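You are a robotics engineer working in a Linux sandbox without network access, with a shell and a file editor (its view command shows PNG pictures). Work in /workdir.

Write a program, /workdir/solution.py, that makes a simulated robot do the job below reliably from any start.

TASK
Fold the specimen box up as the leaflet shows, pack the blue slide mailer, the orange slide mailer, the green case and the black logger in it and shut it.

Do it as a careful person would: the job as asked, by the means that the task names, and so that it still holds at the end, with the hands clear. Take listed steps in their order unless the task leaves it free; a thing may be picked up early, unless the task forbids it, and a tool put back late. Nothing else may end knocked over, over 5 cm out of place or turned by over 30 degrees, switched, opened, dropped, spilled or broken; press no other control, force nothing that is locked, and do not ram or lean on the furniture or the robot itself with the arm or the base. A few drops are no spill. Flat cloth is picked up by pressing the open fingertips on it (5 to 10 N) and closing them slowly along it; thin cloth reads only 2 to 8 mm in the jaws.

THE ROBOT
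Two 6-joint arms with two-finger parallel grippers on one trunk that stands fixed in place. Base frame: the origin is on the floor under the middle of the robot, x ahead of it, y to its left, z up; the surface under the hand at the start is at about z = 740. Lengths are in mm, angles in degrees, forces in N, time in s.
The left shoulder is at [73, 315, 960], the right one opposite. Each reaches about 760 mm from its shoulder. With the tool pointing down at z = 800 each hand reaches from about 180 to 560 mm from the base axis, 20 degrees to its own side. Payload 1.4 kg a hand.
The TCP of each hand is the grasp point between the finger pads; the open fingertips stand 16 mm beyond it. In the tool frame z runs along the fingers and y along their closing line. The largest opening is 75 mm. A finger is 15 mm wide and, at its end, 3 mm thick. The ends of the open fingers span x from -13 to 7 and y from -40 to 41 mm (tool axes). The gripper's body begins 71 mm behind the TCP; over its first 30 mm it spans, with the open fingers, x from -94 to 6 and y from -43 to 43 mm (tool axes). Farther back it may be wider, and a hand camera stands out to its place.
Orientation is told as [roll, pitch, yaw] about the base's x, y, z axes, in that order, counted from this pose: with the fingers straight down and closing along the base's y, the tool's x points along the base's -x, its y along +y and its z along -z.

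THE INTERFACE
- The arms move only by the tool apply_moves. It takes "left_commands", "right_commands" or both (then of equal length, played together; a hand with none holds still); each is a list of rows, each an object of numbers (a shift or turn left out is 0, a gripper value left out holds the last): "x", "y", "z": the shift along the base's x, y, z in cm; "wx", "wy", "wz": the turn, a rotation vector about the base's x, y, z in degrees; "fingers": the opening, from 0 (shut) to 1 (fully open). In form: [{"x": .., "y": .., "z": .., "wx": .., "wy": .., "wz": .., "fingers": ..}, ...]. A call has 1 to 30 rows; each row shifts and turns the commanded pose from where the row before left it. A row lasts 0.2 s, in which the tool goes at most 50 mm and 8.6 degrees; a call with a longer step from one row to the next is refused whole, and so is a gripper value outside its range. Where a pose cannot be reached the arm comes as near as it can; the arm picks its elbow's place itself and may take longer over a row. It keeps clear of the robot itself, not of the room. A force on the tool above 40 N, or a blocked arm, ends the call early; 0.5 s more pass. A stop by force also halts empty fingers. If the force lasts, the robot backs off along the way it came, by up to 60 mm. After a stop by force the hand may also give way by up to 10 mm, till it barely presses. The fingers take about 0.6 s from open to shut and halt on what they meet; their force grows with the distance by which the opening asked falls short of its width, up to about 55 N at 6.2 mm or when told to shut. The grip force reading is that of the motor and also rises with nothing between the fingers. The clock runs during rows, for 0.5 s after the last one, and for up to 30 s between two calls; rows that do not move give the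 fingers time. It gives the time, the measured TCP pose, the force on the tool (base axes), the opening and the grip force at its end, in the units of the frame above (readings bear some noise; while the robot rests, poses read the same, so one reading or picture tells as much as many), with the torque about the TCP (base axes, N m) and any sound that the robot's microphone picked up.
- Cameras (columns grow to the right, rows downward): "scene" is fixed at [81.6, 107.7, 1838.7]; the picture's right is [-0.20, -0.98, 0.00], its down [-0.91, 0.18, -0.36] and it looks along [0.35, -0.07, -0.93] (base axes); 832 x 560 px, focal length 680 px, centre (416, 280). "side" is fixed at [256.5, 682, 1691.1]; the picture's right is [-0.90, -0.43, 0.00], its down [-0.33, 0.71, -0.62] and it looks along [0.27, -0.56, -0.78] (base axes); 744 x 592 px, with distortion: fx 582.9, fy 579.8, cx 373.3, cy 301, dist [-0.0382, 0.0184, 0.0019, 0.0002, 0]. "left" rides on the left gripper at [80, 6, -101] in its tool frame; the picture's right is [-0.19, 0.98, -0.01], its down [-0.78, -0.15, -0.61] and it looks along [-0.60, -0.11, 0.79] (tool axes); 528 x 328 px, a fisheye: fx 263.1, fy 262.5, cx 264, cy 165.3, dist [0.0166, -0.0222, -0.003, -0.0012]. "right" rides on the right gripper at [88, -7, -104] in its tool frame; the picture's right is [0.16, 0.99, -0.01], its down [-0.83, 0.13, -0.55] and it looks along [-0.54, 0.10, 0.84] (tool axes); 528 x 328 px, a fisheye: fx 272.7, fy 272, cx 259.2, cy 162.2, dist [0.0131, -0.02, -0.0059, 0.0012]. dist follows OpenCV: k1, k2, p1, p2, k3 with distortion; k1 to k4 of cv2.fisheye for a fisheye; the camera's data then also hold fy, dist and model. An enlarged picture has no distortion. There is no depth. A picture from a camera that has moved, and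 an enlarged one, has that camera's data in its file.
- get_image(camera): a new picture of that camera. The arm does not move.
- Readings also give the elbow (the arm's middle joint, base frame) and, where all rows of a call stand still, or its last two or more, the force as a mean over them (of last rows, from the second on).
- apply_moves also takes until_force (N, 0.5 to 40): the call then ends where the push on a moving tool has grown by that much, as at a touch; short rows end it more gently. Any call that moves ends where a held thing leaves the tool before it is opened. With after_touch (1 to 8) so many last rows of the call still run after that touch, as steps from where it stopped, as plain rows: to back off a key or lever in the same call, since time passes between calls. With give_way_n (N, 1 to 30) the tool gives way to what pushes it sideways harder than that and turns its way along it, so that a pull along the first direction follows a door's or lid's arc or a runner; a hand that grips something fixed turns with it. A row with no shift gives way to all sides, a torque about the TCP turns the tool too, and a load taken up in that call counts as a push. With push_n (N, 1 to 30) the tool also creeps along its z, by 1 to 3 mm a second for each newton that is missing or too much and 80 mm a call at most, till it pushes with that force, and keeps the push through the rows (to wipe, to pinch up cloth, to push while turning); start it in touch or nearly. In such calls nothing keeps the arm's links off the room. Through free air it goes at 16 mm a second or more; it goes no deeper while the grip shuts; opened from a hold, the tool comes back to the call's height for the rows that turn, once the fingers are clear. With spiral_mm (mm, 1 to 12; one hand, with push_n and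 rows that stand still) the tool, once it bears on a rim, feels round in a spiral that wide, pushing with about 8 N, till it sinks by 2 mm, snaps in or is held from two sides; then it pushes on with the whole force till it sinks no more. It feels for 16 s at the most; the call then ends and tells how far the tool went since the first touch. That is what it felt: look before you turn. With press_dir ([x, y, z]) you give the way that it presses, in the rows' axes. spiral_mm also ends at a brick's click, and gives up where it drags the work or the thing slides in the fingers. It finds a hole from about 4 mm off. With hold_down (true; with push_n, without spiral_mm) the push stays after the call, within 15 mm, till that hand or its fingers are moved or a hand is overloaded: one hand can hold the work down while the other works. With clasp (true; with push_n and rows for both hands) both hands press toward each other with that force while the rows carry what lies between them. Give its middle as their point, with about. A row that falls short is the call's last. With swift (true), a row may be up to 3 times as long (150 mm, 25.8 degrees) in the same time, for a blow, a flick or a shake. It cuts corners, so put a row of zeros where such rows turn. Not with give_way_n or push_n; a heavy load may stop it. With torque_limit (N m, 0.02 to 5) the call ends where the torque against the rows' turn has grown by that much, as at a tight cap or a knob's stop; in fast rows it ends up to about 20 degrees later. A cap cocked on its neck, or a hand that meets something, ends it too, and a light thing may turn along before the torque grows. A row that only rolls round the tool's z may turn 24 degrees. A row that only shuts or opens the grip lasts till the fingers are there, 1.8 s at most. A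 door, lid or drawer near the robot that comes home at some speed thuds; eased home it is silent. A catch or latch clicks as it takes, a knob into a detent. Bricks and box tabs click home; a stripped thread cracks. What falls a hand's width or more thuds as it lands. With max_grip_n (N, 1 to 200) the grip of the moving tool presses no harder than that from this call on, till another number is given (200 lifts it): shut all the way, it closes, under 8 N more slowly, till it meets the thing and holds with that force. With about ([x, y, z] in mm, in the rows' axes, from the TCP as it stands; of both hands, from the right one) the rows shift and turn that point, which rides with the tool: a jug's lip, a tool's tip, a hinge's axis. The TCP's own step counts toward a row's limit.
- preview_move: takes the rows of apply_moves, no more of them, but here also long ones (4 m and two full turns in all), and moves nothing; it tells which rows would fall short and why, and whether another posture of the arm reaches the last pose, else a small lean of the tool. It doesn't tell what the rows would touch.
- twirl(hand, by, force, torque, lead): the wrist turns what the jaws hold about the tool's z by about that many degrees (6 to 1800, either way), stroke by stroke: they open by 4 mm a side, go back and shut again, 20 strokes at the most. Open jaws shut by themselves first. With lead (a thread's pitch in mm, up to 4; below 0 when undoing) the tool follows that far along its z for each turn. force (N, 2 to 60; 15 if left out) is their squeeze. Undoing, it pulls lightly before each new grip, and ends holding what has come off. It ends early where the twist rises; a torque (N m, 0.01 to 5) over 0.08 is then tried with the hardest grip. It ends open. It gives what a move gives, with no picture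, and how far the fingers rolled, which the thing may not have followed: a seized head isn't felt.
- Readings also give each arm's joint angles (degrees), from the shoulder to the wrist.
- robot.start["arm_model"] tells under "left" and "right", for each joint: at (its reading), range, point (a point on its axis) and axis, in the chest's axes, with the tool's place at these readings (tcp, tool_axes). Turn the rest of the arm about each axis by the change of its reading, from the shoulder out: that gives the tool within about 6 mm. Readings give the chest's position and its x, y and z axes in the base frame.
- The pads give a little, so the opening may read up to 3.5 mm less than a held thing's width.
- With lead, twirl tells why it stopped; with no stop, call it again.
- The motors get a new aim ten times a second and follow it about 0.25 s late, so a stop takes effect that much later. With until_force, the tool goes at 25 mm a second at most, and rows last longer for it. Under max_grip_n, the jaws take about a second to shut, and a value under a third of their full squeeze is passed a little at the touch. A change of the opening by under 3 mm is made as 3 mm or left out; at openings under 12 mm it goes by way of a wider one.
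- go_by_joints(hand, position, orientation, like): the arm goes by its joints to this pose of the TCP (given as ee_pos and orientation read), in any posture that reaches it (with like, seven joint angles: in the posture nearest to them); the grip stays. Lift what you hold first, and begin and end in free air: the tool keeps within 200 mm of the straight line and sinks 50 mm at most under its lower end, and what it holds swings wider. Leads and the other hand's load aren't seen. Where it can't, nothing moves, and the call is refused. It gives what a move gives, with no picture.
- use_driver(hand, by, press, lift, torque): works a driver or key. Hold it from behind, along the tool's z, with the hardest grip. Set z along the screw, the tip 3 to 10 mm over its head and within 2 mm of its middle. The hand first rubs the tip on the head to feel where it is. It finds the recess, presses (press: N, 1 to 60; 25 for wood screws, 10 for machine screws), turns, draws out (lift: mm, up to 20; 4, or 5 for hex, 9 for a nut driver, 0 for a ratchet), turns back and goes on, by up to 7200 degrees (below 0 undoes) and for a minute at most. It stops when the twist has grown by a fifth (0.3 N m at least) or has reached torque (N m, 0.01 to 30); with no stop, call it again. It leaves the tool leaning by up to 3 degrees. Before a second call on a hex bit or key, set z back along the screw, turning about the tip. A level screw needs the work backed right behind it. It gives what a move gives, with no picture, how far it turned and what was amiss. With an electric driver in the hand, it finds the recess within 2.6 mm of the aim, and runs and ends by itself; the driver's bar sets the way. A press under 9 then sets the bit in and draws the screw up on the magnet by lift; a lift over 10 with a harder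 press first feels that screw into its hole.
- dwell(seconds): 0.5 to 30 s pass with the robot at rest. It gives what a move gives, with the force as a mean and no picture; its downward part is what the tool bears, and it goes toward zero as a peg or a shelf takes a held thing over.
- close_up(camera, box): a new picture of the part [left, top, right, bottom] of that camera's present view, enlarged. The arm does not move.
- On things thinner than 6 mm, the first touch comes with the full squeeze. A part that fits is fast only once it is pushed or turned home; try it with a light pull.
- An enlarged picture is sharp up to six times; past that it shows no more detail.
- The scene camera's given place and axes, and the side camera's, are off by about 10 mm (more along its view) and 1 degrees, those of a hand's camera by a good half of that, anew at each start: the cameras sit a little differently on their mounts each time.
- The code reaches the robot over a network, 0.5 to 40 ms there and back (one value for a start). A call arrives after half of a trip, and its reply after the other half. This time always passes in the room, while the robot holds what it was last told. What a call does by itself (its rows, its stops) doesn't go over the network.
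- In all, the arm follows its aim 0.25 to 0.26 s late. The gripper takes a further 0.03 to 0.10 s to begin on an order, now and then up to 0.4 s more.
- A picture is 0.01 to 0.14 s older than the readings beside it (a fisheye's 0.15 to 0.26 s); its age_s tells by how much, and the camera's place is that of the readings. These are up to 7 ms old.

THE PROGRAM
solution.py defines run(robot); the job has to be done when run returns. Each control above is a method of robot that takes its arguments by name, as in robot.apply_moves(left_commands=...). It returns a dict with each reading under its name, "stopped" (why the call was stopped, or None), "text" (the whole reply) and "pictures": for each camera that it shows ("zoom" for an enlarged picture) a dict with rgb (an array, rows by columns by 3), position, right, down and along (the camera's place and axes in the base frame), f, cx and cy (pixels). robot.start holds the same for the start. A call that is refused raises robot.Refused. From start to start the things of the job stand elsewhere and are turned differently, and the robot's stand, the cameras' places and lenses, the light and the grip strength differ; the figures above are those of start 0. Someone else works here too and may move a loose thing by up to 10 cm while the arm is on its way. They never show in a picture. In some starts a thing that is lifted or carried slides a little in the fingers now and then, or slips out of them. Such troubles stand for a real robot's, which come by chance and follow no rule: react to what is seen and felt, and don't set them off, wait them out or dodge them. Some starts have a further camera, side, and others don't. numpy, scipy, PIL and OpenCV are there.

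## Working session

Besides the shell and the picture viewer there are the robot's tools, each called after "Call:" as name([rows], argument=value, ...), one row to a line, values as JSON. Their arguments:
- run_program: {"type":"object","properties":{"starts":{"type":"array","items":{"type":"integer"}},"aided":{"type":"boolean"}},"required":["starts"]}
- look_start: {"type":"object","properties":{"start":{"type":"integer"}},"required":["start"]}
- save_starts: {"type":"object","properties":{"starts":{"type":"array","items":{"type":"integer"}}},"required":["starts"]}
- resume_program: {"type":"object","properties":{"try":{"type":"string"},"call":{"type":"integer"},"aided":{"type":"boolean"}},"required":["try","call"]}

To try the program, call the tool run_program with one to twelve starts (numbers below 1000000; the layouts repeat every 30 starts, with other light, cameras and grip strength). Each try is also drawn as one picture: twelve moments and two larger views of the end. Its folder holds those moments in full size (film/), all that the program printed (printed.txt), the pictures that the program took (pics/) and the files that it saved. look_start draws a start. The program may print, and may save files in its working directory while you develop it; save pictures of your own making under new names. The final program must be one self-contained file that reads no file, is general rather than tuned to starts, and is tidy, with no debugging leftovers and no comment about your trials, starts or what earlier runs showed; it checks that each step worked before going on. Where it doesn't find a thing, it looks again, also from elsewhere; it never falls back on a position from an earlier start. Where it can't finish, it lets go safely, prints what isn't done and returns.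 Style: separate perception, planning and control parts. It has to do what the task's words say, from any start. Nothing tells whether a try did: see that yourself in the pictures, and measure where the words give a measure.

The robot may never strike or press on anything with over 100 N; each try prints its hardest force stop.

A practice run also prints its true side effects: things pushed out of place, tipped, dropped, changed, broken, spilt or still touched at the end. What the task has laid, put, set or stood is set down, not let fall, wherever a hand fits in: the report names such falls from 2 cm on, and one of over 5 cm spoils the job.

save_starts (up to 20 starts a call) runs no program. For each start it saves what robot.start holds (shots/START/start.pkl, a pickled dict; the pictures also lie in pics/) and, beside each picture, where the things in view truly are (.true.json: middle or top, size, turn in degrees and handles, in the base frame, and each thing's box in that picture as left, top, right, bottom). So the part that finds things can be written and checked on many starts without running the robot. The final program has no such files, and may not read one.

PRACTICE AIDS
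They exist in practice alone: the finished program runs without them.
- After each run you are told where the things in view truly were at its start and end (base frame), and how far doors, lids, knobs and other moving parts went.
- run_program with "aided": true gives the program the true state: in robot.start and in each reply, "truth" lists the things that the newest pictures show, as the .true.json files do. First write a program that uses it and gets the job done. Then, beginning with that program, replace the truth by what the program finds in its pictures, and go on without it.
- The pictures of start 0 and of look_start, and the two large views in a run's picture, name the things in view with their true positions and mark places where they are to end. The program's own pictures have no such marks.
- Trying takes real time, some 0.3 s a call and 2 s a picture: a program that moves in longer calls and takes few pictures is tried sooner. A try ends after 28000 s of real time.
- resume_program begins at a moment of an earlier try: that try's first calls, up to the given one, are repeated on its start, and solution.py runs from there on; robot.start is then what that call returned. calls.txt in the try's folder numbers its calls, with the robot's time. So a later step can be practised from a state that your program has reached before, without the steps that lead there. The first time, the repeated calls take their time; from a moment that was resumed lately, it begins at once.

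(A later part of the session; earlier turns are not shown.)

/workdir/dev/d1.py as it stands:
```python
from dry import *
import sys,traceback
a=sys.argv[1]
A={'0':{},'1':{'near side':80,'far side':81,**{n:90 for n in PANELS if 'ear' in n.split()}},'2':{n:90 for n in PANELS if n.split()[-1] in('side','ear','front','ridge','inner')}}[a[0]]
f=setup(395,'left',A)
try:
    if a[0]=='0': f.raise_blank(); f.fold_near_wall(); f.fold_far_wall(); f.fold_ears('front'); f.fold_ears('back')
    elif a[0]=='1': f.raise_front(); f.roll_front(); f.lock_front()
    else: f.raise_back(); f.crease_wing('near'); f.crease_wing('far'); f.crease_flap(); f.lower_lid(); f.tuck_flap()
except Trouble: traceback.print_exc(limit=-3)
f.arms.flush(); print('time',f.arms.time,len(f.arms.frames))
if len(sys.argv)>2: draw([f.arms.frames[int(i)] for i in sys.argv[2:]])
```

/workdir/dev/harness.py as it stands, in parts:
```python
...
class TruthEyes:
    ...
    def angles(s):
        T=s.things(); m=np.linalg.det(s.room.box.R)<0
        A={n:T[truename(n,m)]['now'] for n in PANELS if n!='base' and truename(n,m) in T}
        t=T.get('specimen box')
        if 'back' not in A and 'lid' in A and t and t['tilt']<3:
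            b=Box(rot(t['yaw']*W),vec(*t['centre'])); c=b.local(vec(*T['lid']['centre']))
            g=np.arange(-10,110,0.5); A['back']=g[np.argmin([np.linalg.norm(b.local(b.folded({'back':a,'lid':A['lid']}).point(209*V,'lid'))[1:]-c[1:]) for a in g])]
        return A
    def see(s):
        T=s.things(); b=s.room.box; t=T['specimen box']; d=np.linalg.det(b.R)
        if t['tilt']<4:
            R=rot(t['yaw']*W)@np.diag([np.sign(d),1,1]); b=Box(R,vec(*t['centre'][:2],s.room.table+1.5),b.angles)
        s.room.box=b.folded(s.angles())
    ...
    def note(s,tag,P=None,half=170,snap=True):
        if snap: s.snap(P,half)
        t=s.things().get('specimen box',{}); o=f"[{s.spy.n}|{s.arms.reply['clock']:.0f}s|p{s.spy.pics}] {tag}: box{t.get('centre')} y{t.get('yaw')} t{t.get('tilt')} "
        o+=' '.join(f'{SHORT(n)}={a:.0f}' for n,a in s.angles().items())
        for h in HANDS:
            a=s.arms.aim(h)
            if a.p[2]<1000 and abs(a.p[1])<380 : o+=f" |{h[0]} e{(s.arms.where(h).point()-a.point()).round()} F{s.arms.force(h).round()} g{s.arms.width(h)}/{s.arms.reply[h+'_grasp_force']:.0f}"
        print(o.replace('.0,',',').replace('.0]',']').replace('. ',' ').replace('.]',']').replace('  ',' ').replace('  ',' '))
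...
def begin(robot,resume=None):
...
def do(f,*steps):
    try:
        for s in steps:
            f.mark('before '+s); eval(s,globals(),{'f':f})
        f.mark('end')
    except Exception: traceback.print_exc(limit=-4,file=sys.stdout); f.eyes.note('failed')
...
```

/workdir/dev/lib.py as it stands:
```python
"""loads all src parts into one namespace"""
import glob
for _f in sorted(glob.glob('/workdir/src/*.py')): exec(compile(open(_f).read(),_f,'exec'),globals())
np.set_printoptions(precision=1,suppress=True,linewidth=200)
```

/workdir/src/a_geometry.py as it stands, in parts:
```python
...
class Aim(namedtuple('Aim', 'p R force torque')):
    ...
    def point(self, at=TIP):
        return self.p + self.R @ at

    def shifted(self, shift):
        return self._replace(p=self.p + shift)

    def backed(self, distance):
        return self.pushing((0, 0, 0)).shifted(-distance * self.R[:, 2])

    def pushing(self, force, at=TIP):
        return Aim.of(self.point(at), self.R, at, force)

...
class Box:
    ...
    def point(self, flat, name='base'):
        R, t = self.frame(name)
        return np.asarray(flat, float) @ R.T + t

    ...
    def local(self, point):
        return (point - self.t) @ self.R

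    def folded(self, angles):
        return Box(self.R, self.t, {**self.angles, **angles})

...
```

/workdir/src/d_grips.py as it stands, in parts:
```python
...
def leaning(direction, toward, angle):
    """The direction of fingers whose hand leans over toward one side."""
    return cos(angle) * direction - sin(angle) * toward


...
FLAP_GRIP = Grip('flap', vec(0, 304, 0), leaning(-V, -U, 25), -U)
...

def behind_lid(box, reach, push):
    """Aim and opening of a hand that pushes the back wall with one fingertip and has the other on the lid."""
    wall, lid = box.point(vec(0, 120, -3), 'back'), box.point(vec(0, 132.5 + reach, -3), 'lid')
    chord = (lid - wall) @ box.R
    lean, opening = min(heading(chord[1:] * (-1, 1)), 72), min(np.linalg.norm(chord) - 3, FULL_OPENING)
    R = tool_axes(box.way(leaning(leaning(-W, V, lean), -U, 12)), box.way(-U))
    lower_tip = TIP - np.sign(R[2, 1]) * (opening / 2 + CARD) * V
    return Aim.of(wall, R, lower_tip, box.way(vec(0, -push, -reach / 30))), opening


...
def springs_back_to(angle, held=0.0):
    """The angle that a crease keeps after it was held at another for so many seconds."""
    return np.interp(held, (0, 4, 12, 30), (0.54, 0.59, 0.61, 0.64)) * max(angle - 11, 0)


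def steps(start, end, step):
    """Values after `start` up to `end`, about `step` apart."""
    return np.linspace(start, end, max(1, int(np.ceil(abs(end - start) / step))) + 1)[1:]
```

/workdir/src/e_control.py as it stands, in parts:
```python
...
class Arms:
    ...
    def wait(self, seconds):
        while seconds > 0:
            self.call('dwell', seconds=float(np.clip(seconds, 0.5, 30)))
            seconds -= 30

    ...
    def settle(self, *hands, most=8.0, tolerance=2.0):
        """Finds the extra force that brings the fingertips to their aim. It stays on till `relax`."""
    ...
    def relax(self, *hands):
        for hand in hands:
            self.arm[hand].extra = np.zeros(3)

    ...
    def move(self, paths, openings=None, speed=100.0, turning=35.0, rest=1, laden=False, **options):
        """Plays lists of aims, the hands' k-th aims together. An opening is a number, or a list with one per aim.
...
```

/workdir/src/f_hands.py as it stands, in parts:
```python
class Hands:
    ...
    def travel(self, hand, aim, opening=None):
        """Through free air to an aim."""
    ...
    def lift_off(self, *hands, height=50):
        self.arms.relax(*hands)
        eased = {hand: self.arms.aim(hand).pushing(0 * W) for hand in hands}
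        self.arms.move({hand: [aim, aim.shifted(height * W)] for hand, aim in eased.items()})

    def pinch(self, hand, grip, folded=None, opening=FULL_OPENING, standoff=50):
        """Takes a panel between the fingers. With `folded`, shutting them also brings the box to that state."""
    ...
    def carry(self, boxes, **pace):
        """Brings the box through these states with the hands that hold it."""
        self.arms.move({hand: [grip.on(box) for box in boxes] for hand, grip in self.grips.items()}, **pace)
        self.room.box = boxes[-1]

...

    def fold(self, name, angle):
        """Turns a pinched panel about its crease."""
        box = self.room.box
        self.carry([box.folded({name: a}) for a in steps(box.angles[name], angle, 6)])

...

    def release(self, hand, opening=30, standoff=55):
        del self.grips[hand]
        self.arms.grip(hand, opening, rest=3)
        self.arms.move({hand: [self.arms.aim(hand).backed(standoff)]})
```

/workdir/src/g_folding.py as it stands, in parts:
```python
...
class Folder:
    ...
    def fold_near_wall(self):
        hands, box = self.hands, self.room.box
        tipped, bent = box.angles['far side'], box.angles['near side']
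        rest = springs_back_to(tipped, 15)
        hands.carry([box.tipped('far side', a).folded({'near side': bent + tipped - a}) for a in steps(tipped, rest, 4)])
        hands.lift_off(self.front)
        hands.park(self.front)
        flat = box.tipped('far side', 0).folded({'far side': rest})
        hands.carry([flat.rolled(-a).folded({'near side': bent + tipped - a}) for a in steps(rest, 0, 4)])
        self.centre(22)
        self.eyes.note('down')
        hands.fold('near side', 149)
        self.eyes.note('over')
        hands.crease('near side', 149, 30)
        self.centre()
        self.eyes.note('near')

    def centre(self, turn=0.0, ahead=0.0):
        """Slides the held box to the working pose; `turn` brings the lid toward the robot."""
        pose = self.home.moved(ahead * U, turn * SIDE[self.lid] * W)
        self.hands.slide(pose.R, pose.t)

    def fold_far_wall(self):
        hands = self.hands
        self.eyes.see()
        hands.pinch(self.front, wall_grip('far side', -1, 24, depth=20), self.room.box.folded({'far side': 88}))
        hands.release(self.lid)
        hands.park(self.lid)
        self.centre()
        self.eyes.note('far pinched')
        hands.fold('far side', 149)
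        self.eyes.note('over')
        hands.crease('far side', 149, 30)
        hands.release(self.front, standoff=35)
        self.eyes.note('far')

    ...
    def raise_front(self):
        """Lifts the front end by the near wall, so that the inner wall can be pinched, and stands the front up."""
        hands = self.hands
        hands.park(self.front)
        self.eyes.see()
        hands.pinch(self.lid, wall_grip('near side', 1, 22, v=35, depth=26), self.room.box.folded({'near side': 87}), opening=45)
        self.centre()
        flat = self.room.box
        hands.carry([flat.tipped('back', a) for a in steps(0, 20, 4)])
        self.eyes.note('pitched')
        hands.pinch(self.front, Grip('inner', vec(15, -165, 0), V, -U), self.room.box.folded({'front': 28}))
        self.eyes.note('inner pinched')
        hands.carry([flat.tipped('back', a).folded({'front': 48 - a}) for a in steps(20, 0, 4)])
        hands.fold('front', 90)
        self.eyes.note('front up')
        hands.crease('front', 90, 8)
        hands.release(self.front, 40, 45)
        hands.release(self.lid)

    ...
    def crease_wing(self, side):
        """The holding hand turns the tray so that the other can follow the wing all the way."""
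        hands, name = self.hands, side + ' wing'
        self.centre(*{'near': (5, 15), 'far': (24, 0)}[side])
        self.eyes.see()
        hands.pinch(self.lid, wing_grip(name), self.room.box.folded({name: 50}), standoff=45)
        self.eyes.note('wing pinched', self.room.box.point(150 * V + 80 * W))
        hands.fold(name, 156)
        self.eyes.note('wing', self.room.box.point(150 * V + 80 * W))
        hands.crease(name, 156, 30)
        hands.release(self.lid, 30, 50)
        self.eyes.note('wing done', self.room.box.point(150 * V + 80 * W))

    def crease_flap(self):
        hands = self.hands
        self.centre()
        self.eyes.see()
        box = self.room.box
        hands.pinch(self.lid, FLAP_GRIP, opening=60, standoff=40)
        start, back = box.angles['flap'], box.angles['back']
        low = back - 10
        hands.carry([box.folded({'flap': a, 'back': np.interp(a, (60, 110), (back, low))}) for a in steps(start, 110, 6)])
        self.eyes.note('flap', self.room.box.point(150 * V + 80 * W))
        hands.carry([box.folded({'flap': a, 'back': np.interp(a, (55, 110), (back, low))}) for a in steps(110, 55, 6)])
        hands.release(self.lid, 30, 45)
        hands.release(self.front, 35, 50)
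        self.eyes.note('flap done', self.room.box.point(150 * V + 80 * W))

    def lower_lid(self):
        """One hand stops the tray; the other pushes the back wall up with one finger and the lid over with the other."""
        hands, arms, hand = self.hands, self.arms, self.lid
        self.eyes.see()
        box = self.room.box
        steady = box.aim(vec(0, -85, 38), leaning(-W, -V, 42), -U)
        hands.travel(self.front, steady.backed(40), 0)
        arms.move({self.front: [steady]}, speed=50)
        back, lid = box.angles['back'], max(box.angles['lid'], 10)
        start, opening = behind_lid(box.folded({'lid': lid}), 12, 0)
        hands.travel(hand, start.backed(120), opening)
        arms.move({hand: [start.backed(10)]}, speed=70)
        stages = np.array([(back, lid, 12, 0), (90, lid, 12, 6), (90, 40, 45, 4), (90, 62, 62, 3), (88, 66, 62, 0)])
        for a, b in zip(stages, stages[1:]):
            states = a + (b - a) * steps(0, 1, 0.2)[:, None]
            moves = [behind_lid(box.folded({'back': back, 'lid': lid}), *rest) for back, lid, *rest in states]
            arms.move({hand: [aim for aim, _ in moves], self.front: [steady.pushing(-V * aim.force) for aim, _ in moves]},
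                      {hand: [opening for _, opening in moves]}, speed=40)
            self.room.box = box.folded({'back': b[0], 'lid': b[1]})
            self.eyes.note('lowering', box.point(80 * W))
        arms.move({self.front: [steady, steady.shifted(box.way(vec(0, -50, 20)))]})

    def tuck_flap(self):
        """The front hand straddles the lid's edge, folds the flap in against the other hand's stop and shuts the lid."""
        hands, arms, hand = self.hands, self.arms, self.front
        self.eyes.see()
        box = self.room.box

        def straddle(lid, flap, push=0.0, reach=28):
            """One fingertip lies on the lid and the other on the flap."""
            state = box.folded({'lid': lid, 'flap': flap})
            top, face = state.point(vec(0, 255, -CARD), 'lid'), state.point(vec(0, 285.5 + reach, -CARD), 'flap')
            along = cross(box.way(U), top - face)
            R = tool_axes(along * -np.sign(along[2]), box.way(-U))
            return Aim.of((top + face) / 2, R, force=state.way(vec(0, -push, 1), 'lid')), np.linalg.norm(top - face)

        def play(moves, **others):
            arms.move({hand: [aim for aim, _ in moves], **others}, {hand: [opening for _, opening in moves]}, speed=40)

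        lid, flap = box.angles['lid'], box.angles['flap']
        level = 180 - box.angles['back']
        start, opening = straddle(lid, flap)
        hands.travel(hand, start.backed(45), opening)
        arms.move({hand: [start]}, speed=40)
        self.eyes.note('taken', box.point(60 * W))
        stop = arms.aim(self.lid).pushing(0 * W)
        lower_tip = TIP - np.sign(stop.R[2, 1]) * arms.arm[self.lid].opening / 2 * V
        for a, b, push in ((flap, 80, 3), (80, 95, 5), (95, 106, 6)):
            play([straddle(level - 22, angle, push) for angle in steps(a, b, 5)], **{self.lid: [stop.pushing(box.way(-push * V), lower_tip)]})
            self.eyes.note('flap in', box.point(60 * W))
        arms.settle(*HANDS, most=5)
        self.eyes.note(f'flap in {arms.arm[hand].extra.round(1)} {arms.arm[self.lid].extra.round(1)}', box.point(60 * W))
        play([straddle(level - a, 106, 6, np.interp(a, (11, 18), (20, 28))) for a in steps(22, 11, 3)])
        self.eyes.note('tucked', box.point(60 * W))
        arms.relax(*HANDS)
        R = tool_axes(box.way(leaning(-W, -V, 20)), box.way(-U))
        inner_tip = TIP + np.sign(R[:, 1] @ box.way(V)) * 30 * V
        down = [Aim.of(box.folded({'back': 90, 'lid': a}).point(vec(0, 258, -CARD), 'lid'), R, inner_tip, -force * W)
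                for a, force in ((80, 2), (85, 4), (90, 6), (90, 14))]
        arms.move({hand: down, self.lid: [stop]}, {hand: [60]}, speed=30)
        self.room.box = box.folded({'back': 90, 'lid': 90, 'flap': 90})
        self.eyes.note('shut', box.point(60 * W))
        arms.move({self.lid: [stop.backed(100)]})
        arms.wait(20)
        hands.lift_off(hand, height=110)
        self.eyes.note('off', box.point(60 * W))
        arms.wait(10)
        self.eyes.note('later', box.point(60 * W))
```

View /workdir/pics/m.png

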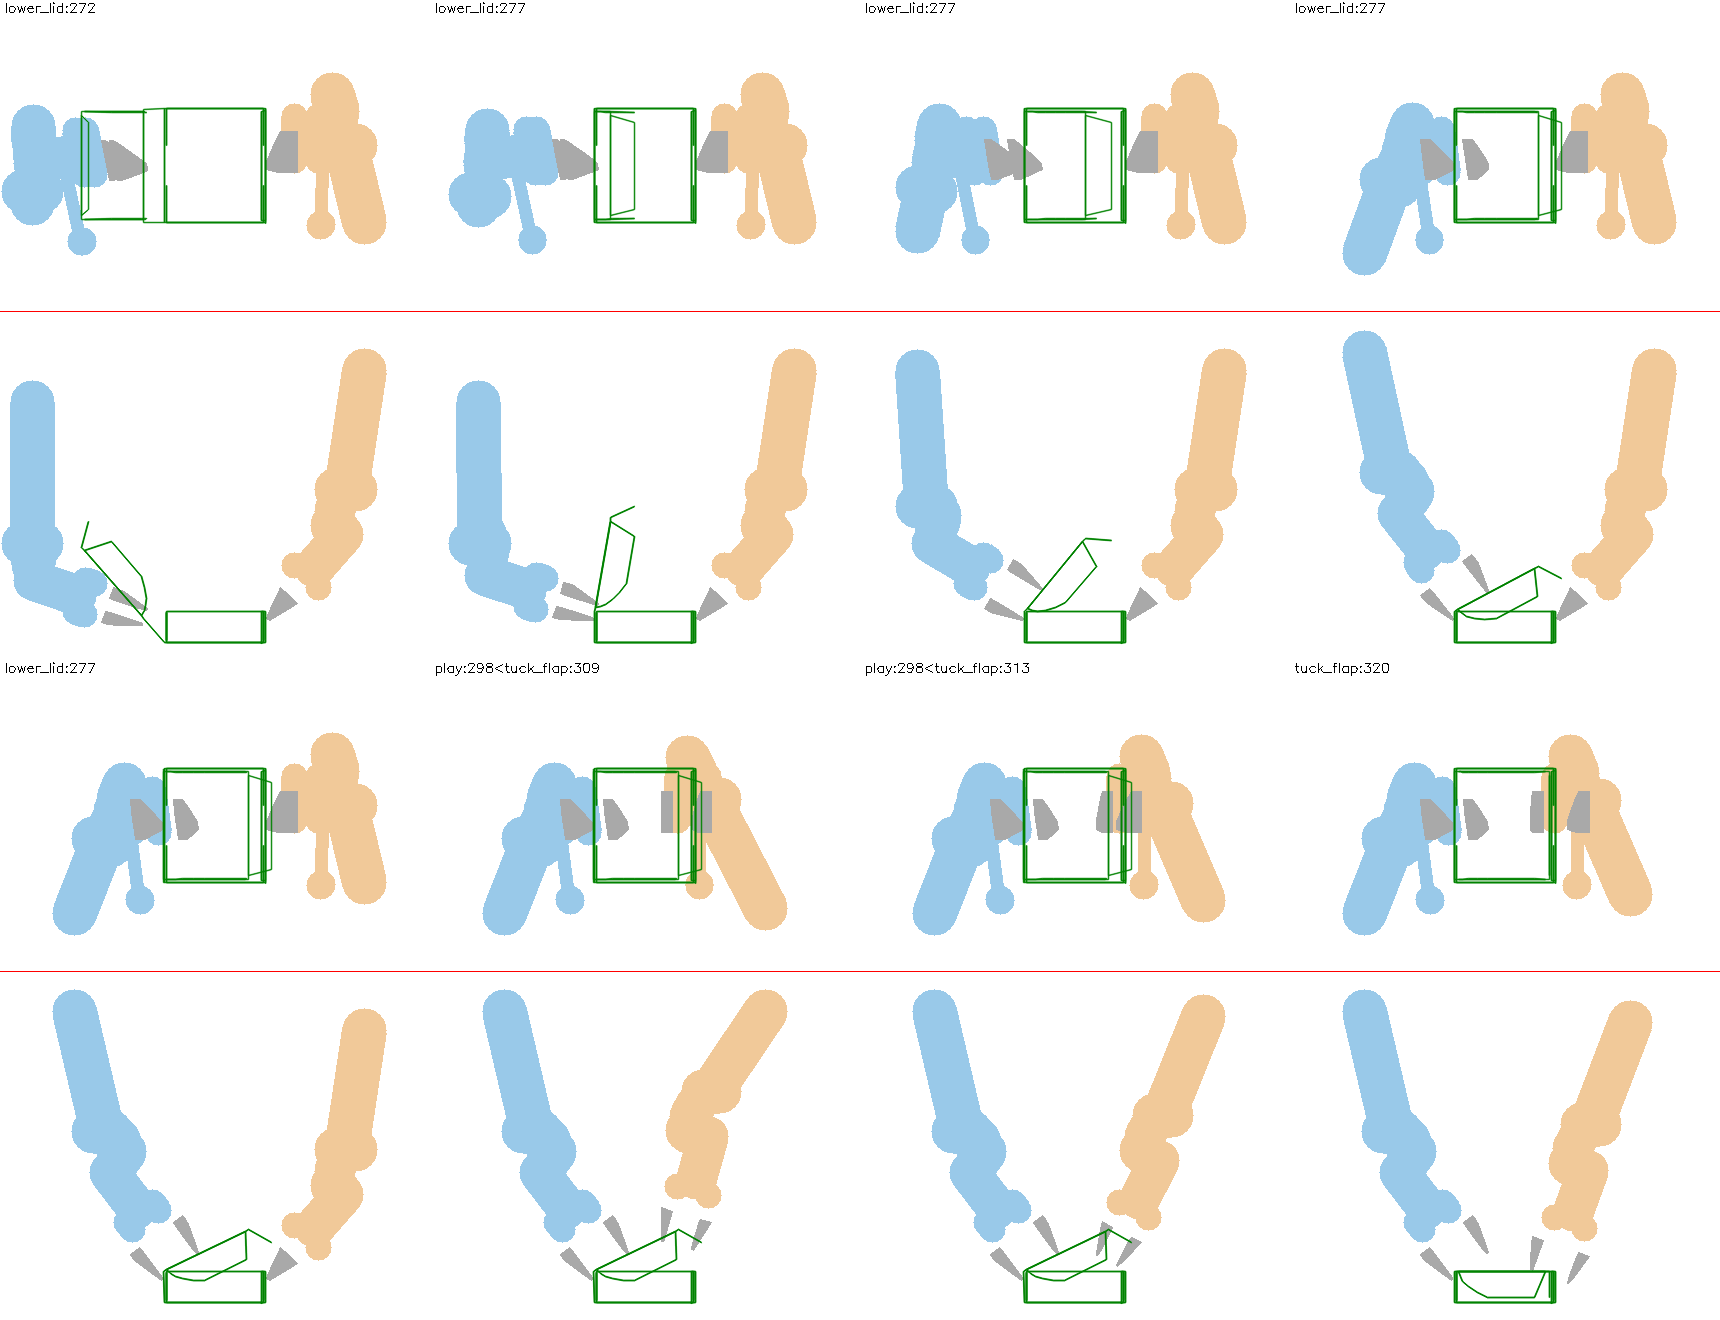

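Call:
resume_program(try="035_start0", call=146, aided=true)

```text
start 0: the program ran to its end; ended at 630 s after 70 calls; force stops 0; side effects: referral front is still touched; referral lid is still touched; picture: runs/041_start0/film.png
truly, at the start (base frame, mm): specimen box middle [473.0, -13.0, 741.0], turned -7.0 degrees; blue slide mailer middle [622.0, -324.0, 748.0], turned -24.0 degrees; specimen box inside top [473.0, -11.0, 743.0], turned -7.0 degrees; orange slide mailer middle [668.0, 454.0, 748.0], turned -146.0 degrees; green case middle [535.0, 404.0, 749.0], turned 144.0 degrees; black logger middle [449.0, 414.0, 748.0], turned -19.0 degrees; specimen box inner wall middle [453.0, -176.0, 741.0], turned to -0.0 degrees (shut 90.0, open 0.0); specimen box wall top middle [456.0, -148.0, 741.0], turned to -0.0 degrees (shut 90.0, open 0.0); specimen box left front ear middle [344.0, -105.0, 741.0], turned to -0.0 degrees (shut 90.0, open 0.0); specimen box front wall middle [460.0, -119.0, 741.0], turned to -0.0 degrees (shut 90.0, open 0.0); specimen box right front ear middle [576.0, -133.0, 741.0], turned to -0.0 degrees (shut 90.0, open 0.0)
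truly, at the end (base frame, mm): specimen box middle [394.0, -58.0, 766.0], turned 0.0 degrees; blue slide mailer middle [622.0, -324.0, 748.0], turned -24.0 degrees; specimen box inside top [394.0, -56.0, 768.0], turned 0.0 degrees; orange slide mailer middle [668.0, 454.0, 748.0], turned -146.0 degrees; green case middle [535.0, 404.0, 749.0], turned 144.0 degrees; black logger middle [449.0, 414.0, 748.0], turned -19.0 degrees; specimen box wall top middle [395.0, -138.0, 815.0], turned to 85.6 degrees (shut 90.0, open 0.0); specimen box front wall middle [395.0, -140.0, 790.0], turned to 89.5 degrees (shut 90.0, open 0.0); specimen box inner wall middle [395.0, -133.0, 791.0], turned to 93.6 degrees (shut 90.0, open 0.0); specimen box back wall middle [394.0, 29.0, 793.0], turned to 75.5 degrees (shut 90.0, open 0.0); specimen box lid middle [395.0, 52.0, 893.0], turned to 0.1 degrees (shut 90.0, open 0.0); specimen box right back ear middle [457.0, 18.0, 794.0], turned to 94.2 degrees (shut 90.0, open 0.0); specimen box left back ear middle [330.0, 17.0, 795.0], turned to 94.4 degrees (shut 90.0, open 0.0); specimen box right lid wing middle [482.0, 34.0, 899.0], turned to 90.0 degrees (shut 90.0, open 0.0); specimen box left side middle [302.0, -59.0, 793.0], turned to 89.0 degrees (shut 90.0, open 0.0); specimen box left lid wing middle [308.0, 33.0, 902.0], turned to 91.8 degrees (shut 90.0, open 0.0)
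truly, parts that move: specimen box inner wall turns from 90 (shut) to 0 (open) degrees: -0 at the start, -0 to 94.1 on the way, 93.6 at the end; specimen box wall top turns from 90 (shut) to 0 (open) degrees: -0 at the start, -0 to 87.6 on the way, 85.6 at the end; specimen box left front ear turns from 90 (shut) to 0 (open) degrees: -0 at the start, -0 to 90.1 on the way, 90.1 at the end; specimen box front wall turns from 90 (shut) to 0 (open) degrees: -0 at the start, -0 to 90.5 on the way, 89.5 at the end; specimen box right front ear turns from 90 (shut) to 0 (open) degrees: -0 at the start, -0 to 89.8 on the way, 89.6 at the end; specimen box right side turns from 90 (shut) to 0 (open) degrees: 89 at the start, 89 to 89.1 on the way, 89 at the end; specimen box left side turns from 90 (shut) to 0 (open) degrees: 89 at the start, 89 to 89.1 on the way, 89 at the end; specimen box right back ear turns from 90 (shut) to 0 (open) degrees: 90 at the start, 89.9 to 103.7 on the way, 94.2 at the end
```

```bash
cd /workdir && dev/o | sed -E 's/ridge=8[5-7] inner=94//' ; dev/m 041 5 380
```

```text
== before f.raise_back(): call 148
[155|441s|p1] standing: box[419, 88, 823] y-2.0 t86 inner=93 back=86 |l e[-6 0 0] F[0 2 10] g8.6/56
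[161|473s|p2] lid raised: box[399, -1, 741] y1.0 t0 ridge=86 inner=93 back=36
== before f.crease_wing('near'): call 164
[169|493s|p3] wing pinched: box[413, -1, 743] y3.0 t1  nw=33 back=41 |l e[-2 -1 -1] F[-1 0 0] g7.8/8 |r e[0 -2 0] F[0 0 3] g8.6/51
[171|497s|p4] wing: box[411, -1, 741] y3.0 t0  flap=-6 nw=154 back=33 |l e[2 2 3] F[-1 0 1] g2.2/43 |r e[1 -1 0] F[1 0 2] g8.6/50
[177|534s|p5] wing done: box[411, -2, 741] y4.0 t0  nw=92 back=36 |l e[0 1 0] F[0 -1 -2] g30.2/0 |r e[1 -2 0] F[1 0 1] g8.6/51
== before f.crease_wing('far'): call 177
[182|543s|p6] wing pinched: box[393, 1, 742] y24.0 t0  fw=46 back=36 |l e[-2 -2 1] F[-1 0 0] g3.6/8 |r e[-2 1 1] F[-1 -1 0] g8.6/50
[184|547s|p7] wing: box[392, 2, 742] y24.0 t0  flap=-6 fw=150 back=34 |l e[-5 4 -6] F[0 1 1] g3.6/9 |r e[-2 0 1] F[0 -2 0] g8.6/51
[190|584s|p8] wing done: box[392, 2, 742] y24.0 t0  lid=-3 fw=90 back=38 |l e[-1 0 1] F[0 1 -1] g30.0/0 |r e[-2 0 1] F[0 0 0] g8.6/51
== before f.crease_flap(): call 190
[196|600s|p9] flap: box[395, -3, 742] y-1.0 t0  flap=109 fw=90 nw=92 back=24 |l e[3 -6 3] F[-1 1 1] g2.0/55 |r e[-1 -3 0] F[0 0 1] g8.6/51
[202|608s|p10] flap done: box[395, -3, 741] y-1.0 t0  flap=55 fw=90 nw=92 back=34 |l e[-2 -3 0] F[0 1 0] g30.0/0 |r e[2 -2 0] F[0 -1 -1] g34.8/0
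== before setattr(f.eyes,'shots',('right',)): call 202
== before f.lower_lid(): call 202
[208|623s|p11] lowering: box[395, 1, 747] y-1.0 t4  back=90 fw=90 nw=92 |l e[-4 0 2] F[0 7 1] g21.8/0 |r e[-2 5 0] F[0 -6 1] g0.0/42
[210|624s|p12] lowering: box[397, -5, 767] y-1.0 t19  back=90 fbe=92 fw=90 nbe=92 |l e[4 -1 11] F[2 7 3] g54.4/0 |r e[-1 -6 -6] F[1 -8 -1] g0.0/42
[212|626s|p13] lowering: box[405, -24, 764] y-7.0 t16  back=91 fbe=103 nbe=103 nw=92 |l e[19 12 8] F[2 10 5] g68.4/0 |r e[-4 -20 -15] F[-1 -8 0] g0.0/42
[214|628s|p14] lowering: box[399, -25, 754] y-4.0 t9  back=91 fbe=104 nbe=104 nw=92 |l e[10 21 -5] F[1 6 1] g68.4/0 |r e[-4 -21 -16] F[1 -6 1] g0.0/42
== before f.tuck_flap(): call 215
Traceback (most recent call last):
 File "/workdir/dev/harness.py", line 70, in do
 f.mark('before '+s); eval(s,globals(),{'f':f})
 File "<string>", line 1, in <module>
 File "/workdir/src/g_folding.py", line 303, in tuck_flap
 hands.travel(hand, start.backed(45), opening)
 File "/workdir/src/f_hands.py", line 15, in travel
 raise Trouble(f'the {hand} hand has no way to {aim.point().round()}')
lib.Trouble: the right hand has no way to [394. 107. 944.]
[216|630s|p15] failed: box[394, -58, 766] y0.0 t2  back=76 fbe=94 fw=90 nbe=94 nw=92 |l e[1 10 -6] F[0 2 0] g68.8/0 |r e[0 -4 -4] F[0 0 -1] g0.0/42
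```

View /workdir/pics/m.png

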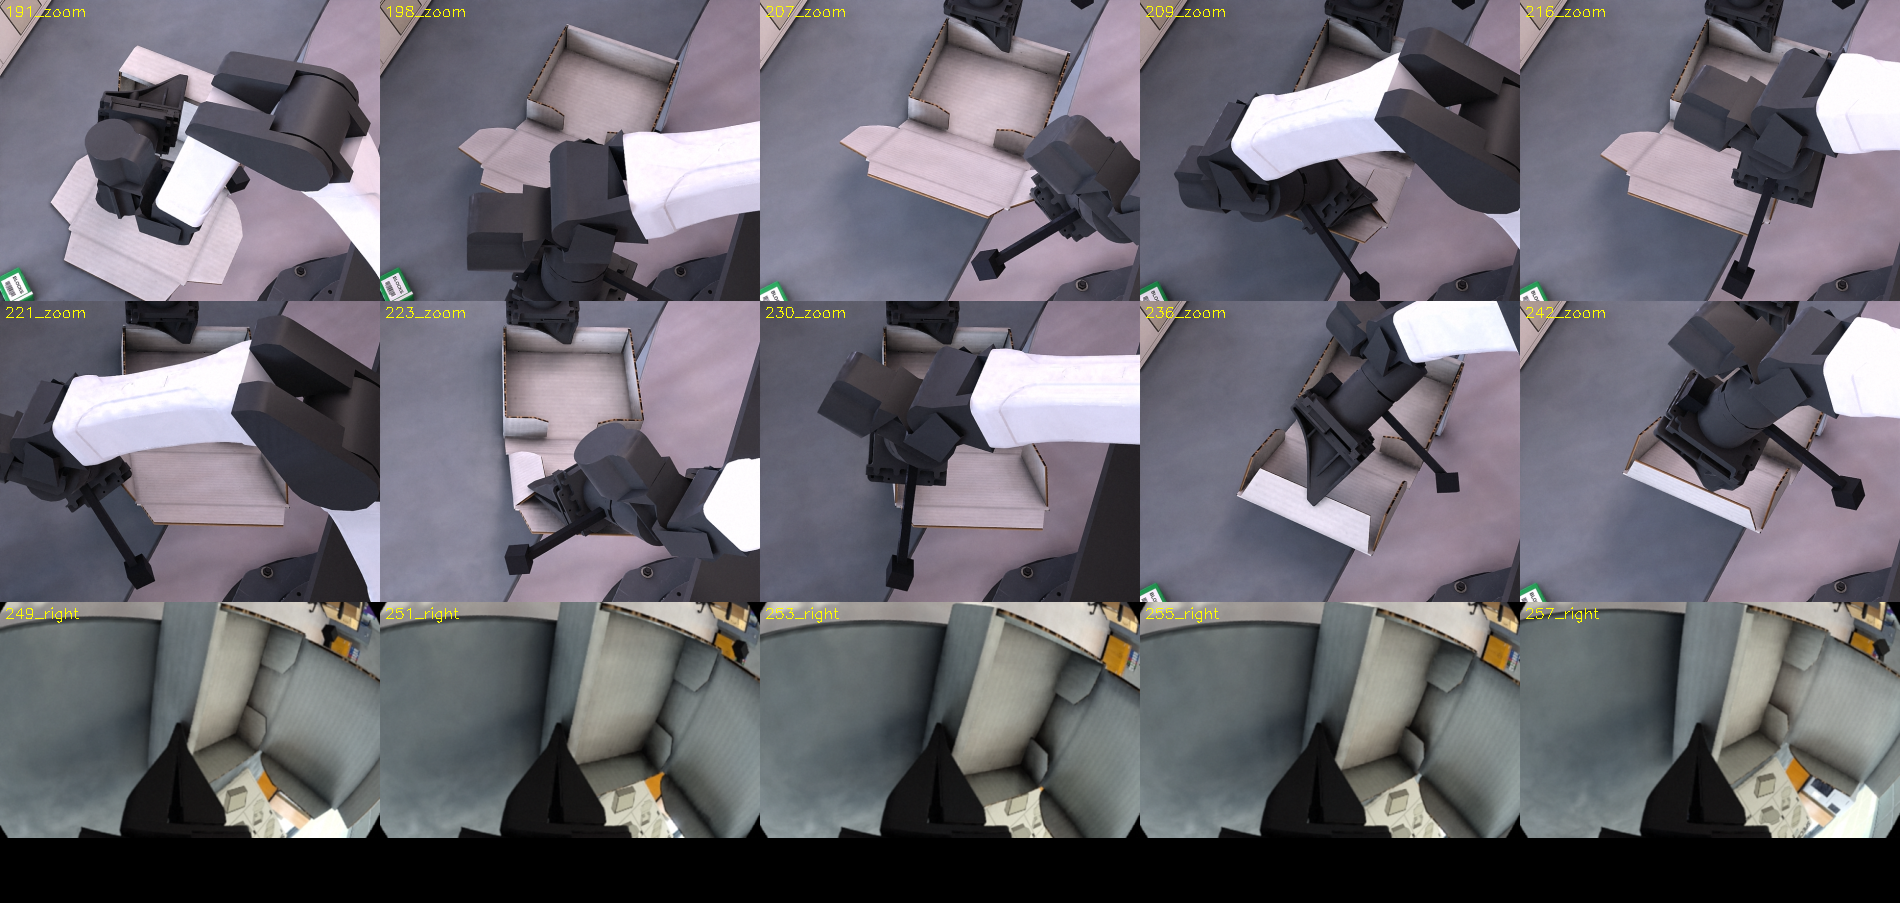

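```bash
cd /workdir
python3 - <<'E'
s=open('src/g_folding.py').read()
a=s.index("    def crease_flap(self):"); b=s.index("    def lower_lid(")
s=s[:a]+'''    def crease_flap(self):
        """With the flap between the fingers, gives the lid's crease and the flap's their first bend."""
        hands = self.hands
        self.centre()
        self.eyes.see()
        box = self.room.box
        hands.pinch(self.lid, FLAP_GRIP, opening=60, standoff=40)
        back = box.angles['back']
        hands.fold({'back': back + 2, 'lid': 98 - back, 'flap': 3})
        self.eyes.note('lid', self.room.box.point(150 * V + 80 * W))
        self.arms.wait(5)
        lid = springs_back_to(98 - back, 5)
        hands.fold({'back': back - 6, 'lid': lid - 4, 'flap': 20})
        hands.fold({'flap': 92})
        self.eyes.note('flap', self.room.box.point(150 * V + 80 * W))
        hands.fold({'back': back, 'lid': lid, 'flap': springs_back_to(92)})
        hands.release(self.lid, 30, 45)
        hands.release(self.front, 35, 50)
        self.eyes.note('flap done', self.room.box.point(150 * V + 80 * W))

'''+s[b:]
s=s.replace("vec(0, -85, 38)","vec(0, -85, 42)").replace("(90, 40, 45, 4)","(90, 48, 45, 4)")
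s=s.replace("hands.fold('near side', 149)","hands.fold({'near side': 149})").replace("hands.fold('far side', 149)","hands.fold({'far side': 149})").replace("hands.fold('front', 90)","hands.fold({'front': 90})").replace("hands.fold(name, 156)","hands.fold({name: 156})")
a=s.index("    def tuck_flap(self):")
s=s[:a]+'''    def tuck_flap(self):
        """A finger pushes the flap's edge in over the front wall and guides it while the other hand lowers the lid."""
        hands, arms, hand = self.hands, self.arms, self.front
        self.eyes.see()
        box = self.room.box
        edge = box.local(box.point(328 * V, 'flap'))

        def guide(v, height, push):
            return box.aim(vec(0, v, height), leaning(-W, -V, 17), -U, force=push * V)

        def both(moves):
            behind = [behind_lid(box.folded({'back': 90, 'lid': lid}), 62, push, down) for _, _, lid, push, down in moves]
            arms.move({hand: [guide(v, height, push) for v, height, _, push, _ in moves], self.lid: [aim for aim, _ in behind]},
                      {self.lid: [opening for _, opening in behind]}, speed=30)

        low = max(edge[2] - 28, 60)
        hands.travel(hand, guide(edge[1] - 30, low, 0), 0)
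        both([(edge[1] - 4, low, 64, 0, 2), (-80, low, 66, 2.5, 2)])
        self.eyes.note('flap in', box.point(60 * W))
        both([(-69, 58, 69, 5, 2)])
        self.eyes.note('flap in', box.point(60 * W))
        arms.settle(*HANDS, most=4)
        self.eyes.note(f'flap in {arms.arm[hand].extra.round(1)} {arms.arm[self.lid].extra.round(1)}', box.point(60 * W))
        both([(-69, 56, 74, 5, 4), (-71, 56, 80, 5, 6)])
        self.eyes.note('tucked', box.point(60 * W))
        arms.relax(*HANDS)
        both([(-85, 62, 82, 1, 4), (-85, 100, 82, 0, 4)])
        self.eyes.note('free', box.point(60 * W))
        top = box.aim(vec(0, -50, 53), leaning(-W, -V, 17), -U)
        arms.move({hand: [top.shifted(45 * W), top.pushing(-4 * W), top.pushing(-14 * W)]}, speed=40)
        self.room.box = box.folded({'back': 90, 'lid': 90, 'flap': 90})
        self.eyes.note('shut', box.point(60 * W))
        arms.move({self.lid: [arms.aim(self.lid).backed(100)]})
        arms.wait(20)
        hands.lift_off(hand, height=110)
        self.eyes.note('off', box.point(60 * W))
        arms.wait(10)
        self.eyes.note('later', box.point(60 * W))
'''
open('src/g_folding.py','w').write(s)
s=open('src/d_grips.py').read()
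s=s.replace("def behind_lid(box, reach, push):","def behind_lid(box, reach, push, down=None):").replace("-reach / 30","-(reach / 30 if down is None else down)")
open('src/d_grips.py','w').write(s)
s=open('src/f_hands.py').read()
a=s.index("    def fold(self"); b=s.index("    def release")
s=s[:a]+'''    def fold(self, angles):
        """Turns creases to these angles by a pinched panel."""
        box = self.room.box
        turns = {name: angle - box.angles[name] for name, angle in angles.items()}
        parts = steps(0, 1, 6 / max(6, *map(abs, turns.values())))
        self.carry([box.folded({name: box.angles[name] + k * turn for name, turn in turns.items()}) for k in parts])

    def crease(self, name, angle, seconds):
        """Holds a pinched panel folded too far, so that it keeps the fold, and eases it back."""
        self.fold({name: angle})
        self.arms.wait(seconds)
        self.fold({name: springs_back_to(angle, seconds)})

'''+s[b:]
open('src/f_hands.py','w').write(s)
E
cd dev; python3 d1.py 2 | grep -v "l flap -"; cd ..; cat > solution.py <<'E'
import sys; sys.path.insert(0,'/workdir/dev')
from harness import *
def run(robot):
    f=begin(robot,'041'); f.eyes.shots=('side',)
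    do(f,"f.crease_flap()","setattr(f.eyes,'shots',('right',))","f.lower_lid()","f.tuck_flap()")
E
```

```text
37 carry:53<fold:67<crease_flap:259 | arms -52 j5b/cuff, l room -13 [ 44.  48.  73.  92. 151.  49.]
38 carry:53<fold:67<crease_flap:261 | arms -55 j5b/cuff, l room -9 [ 44.  44.  75.  88. 149.  45.]
54 both:300<tuck_flap:307 | r flap -4 fing
55 both:300<tuck_flap:311 | r flap -3 fing
56 both:300<tuck_flap:314 | r flap -4 fing
time 255.39999999999833 60
```

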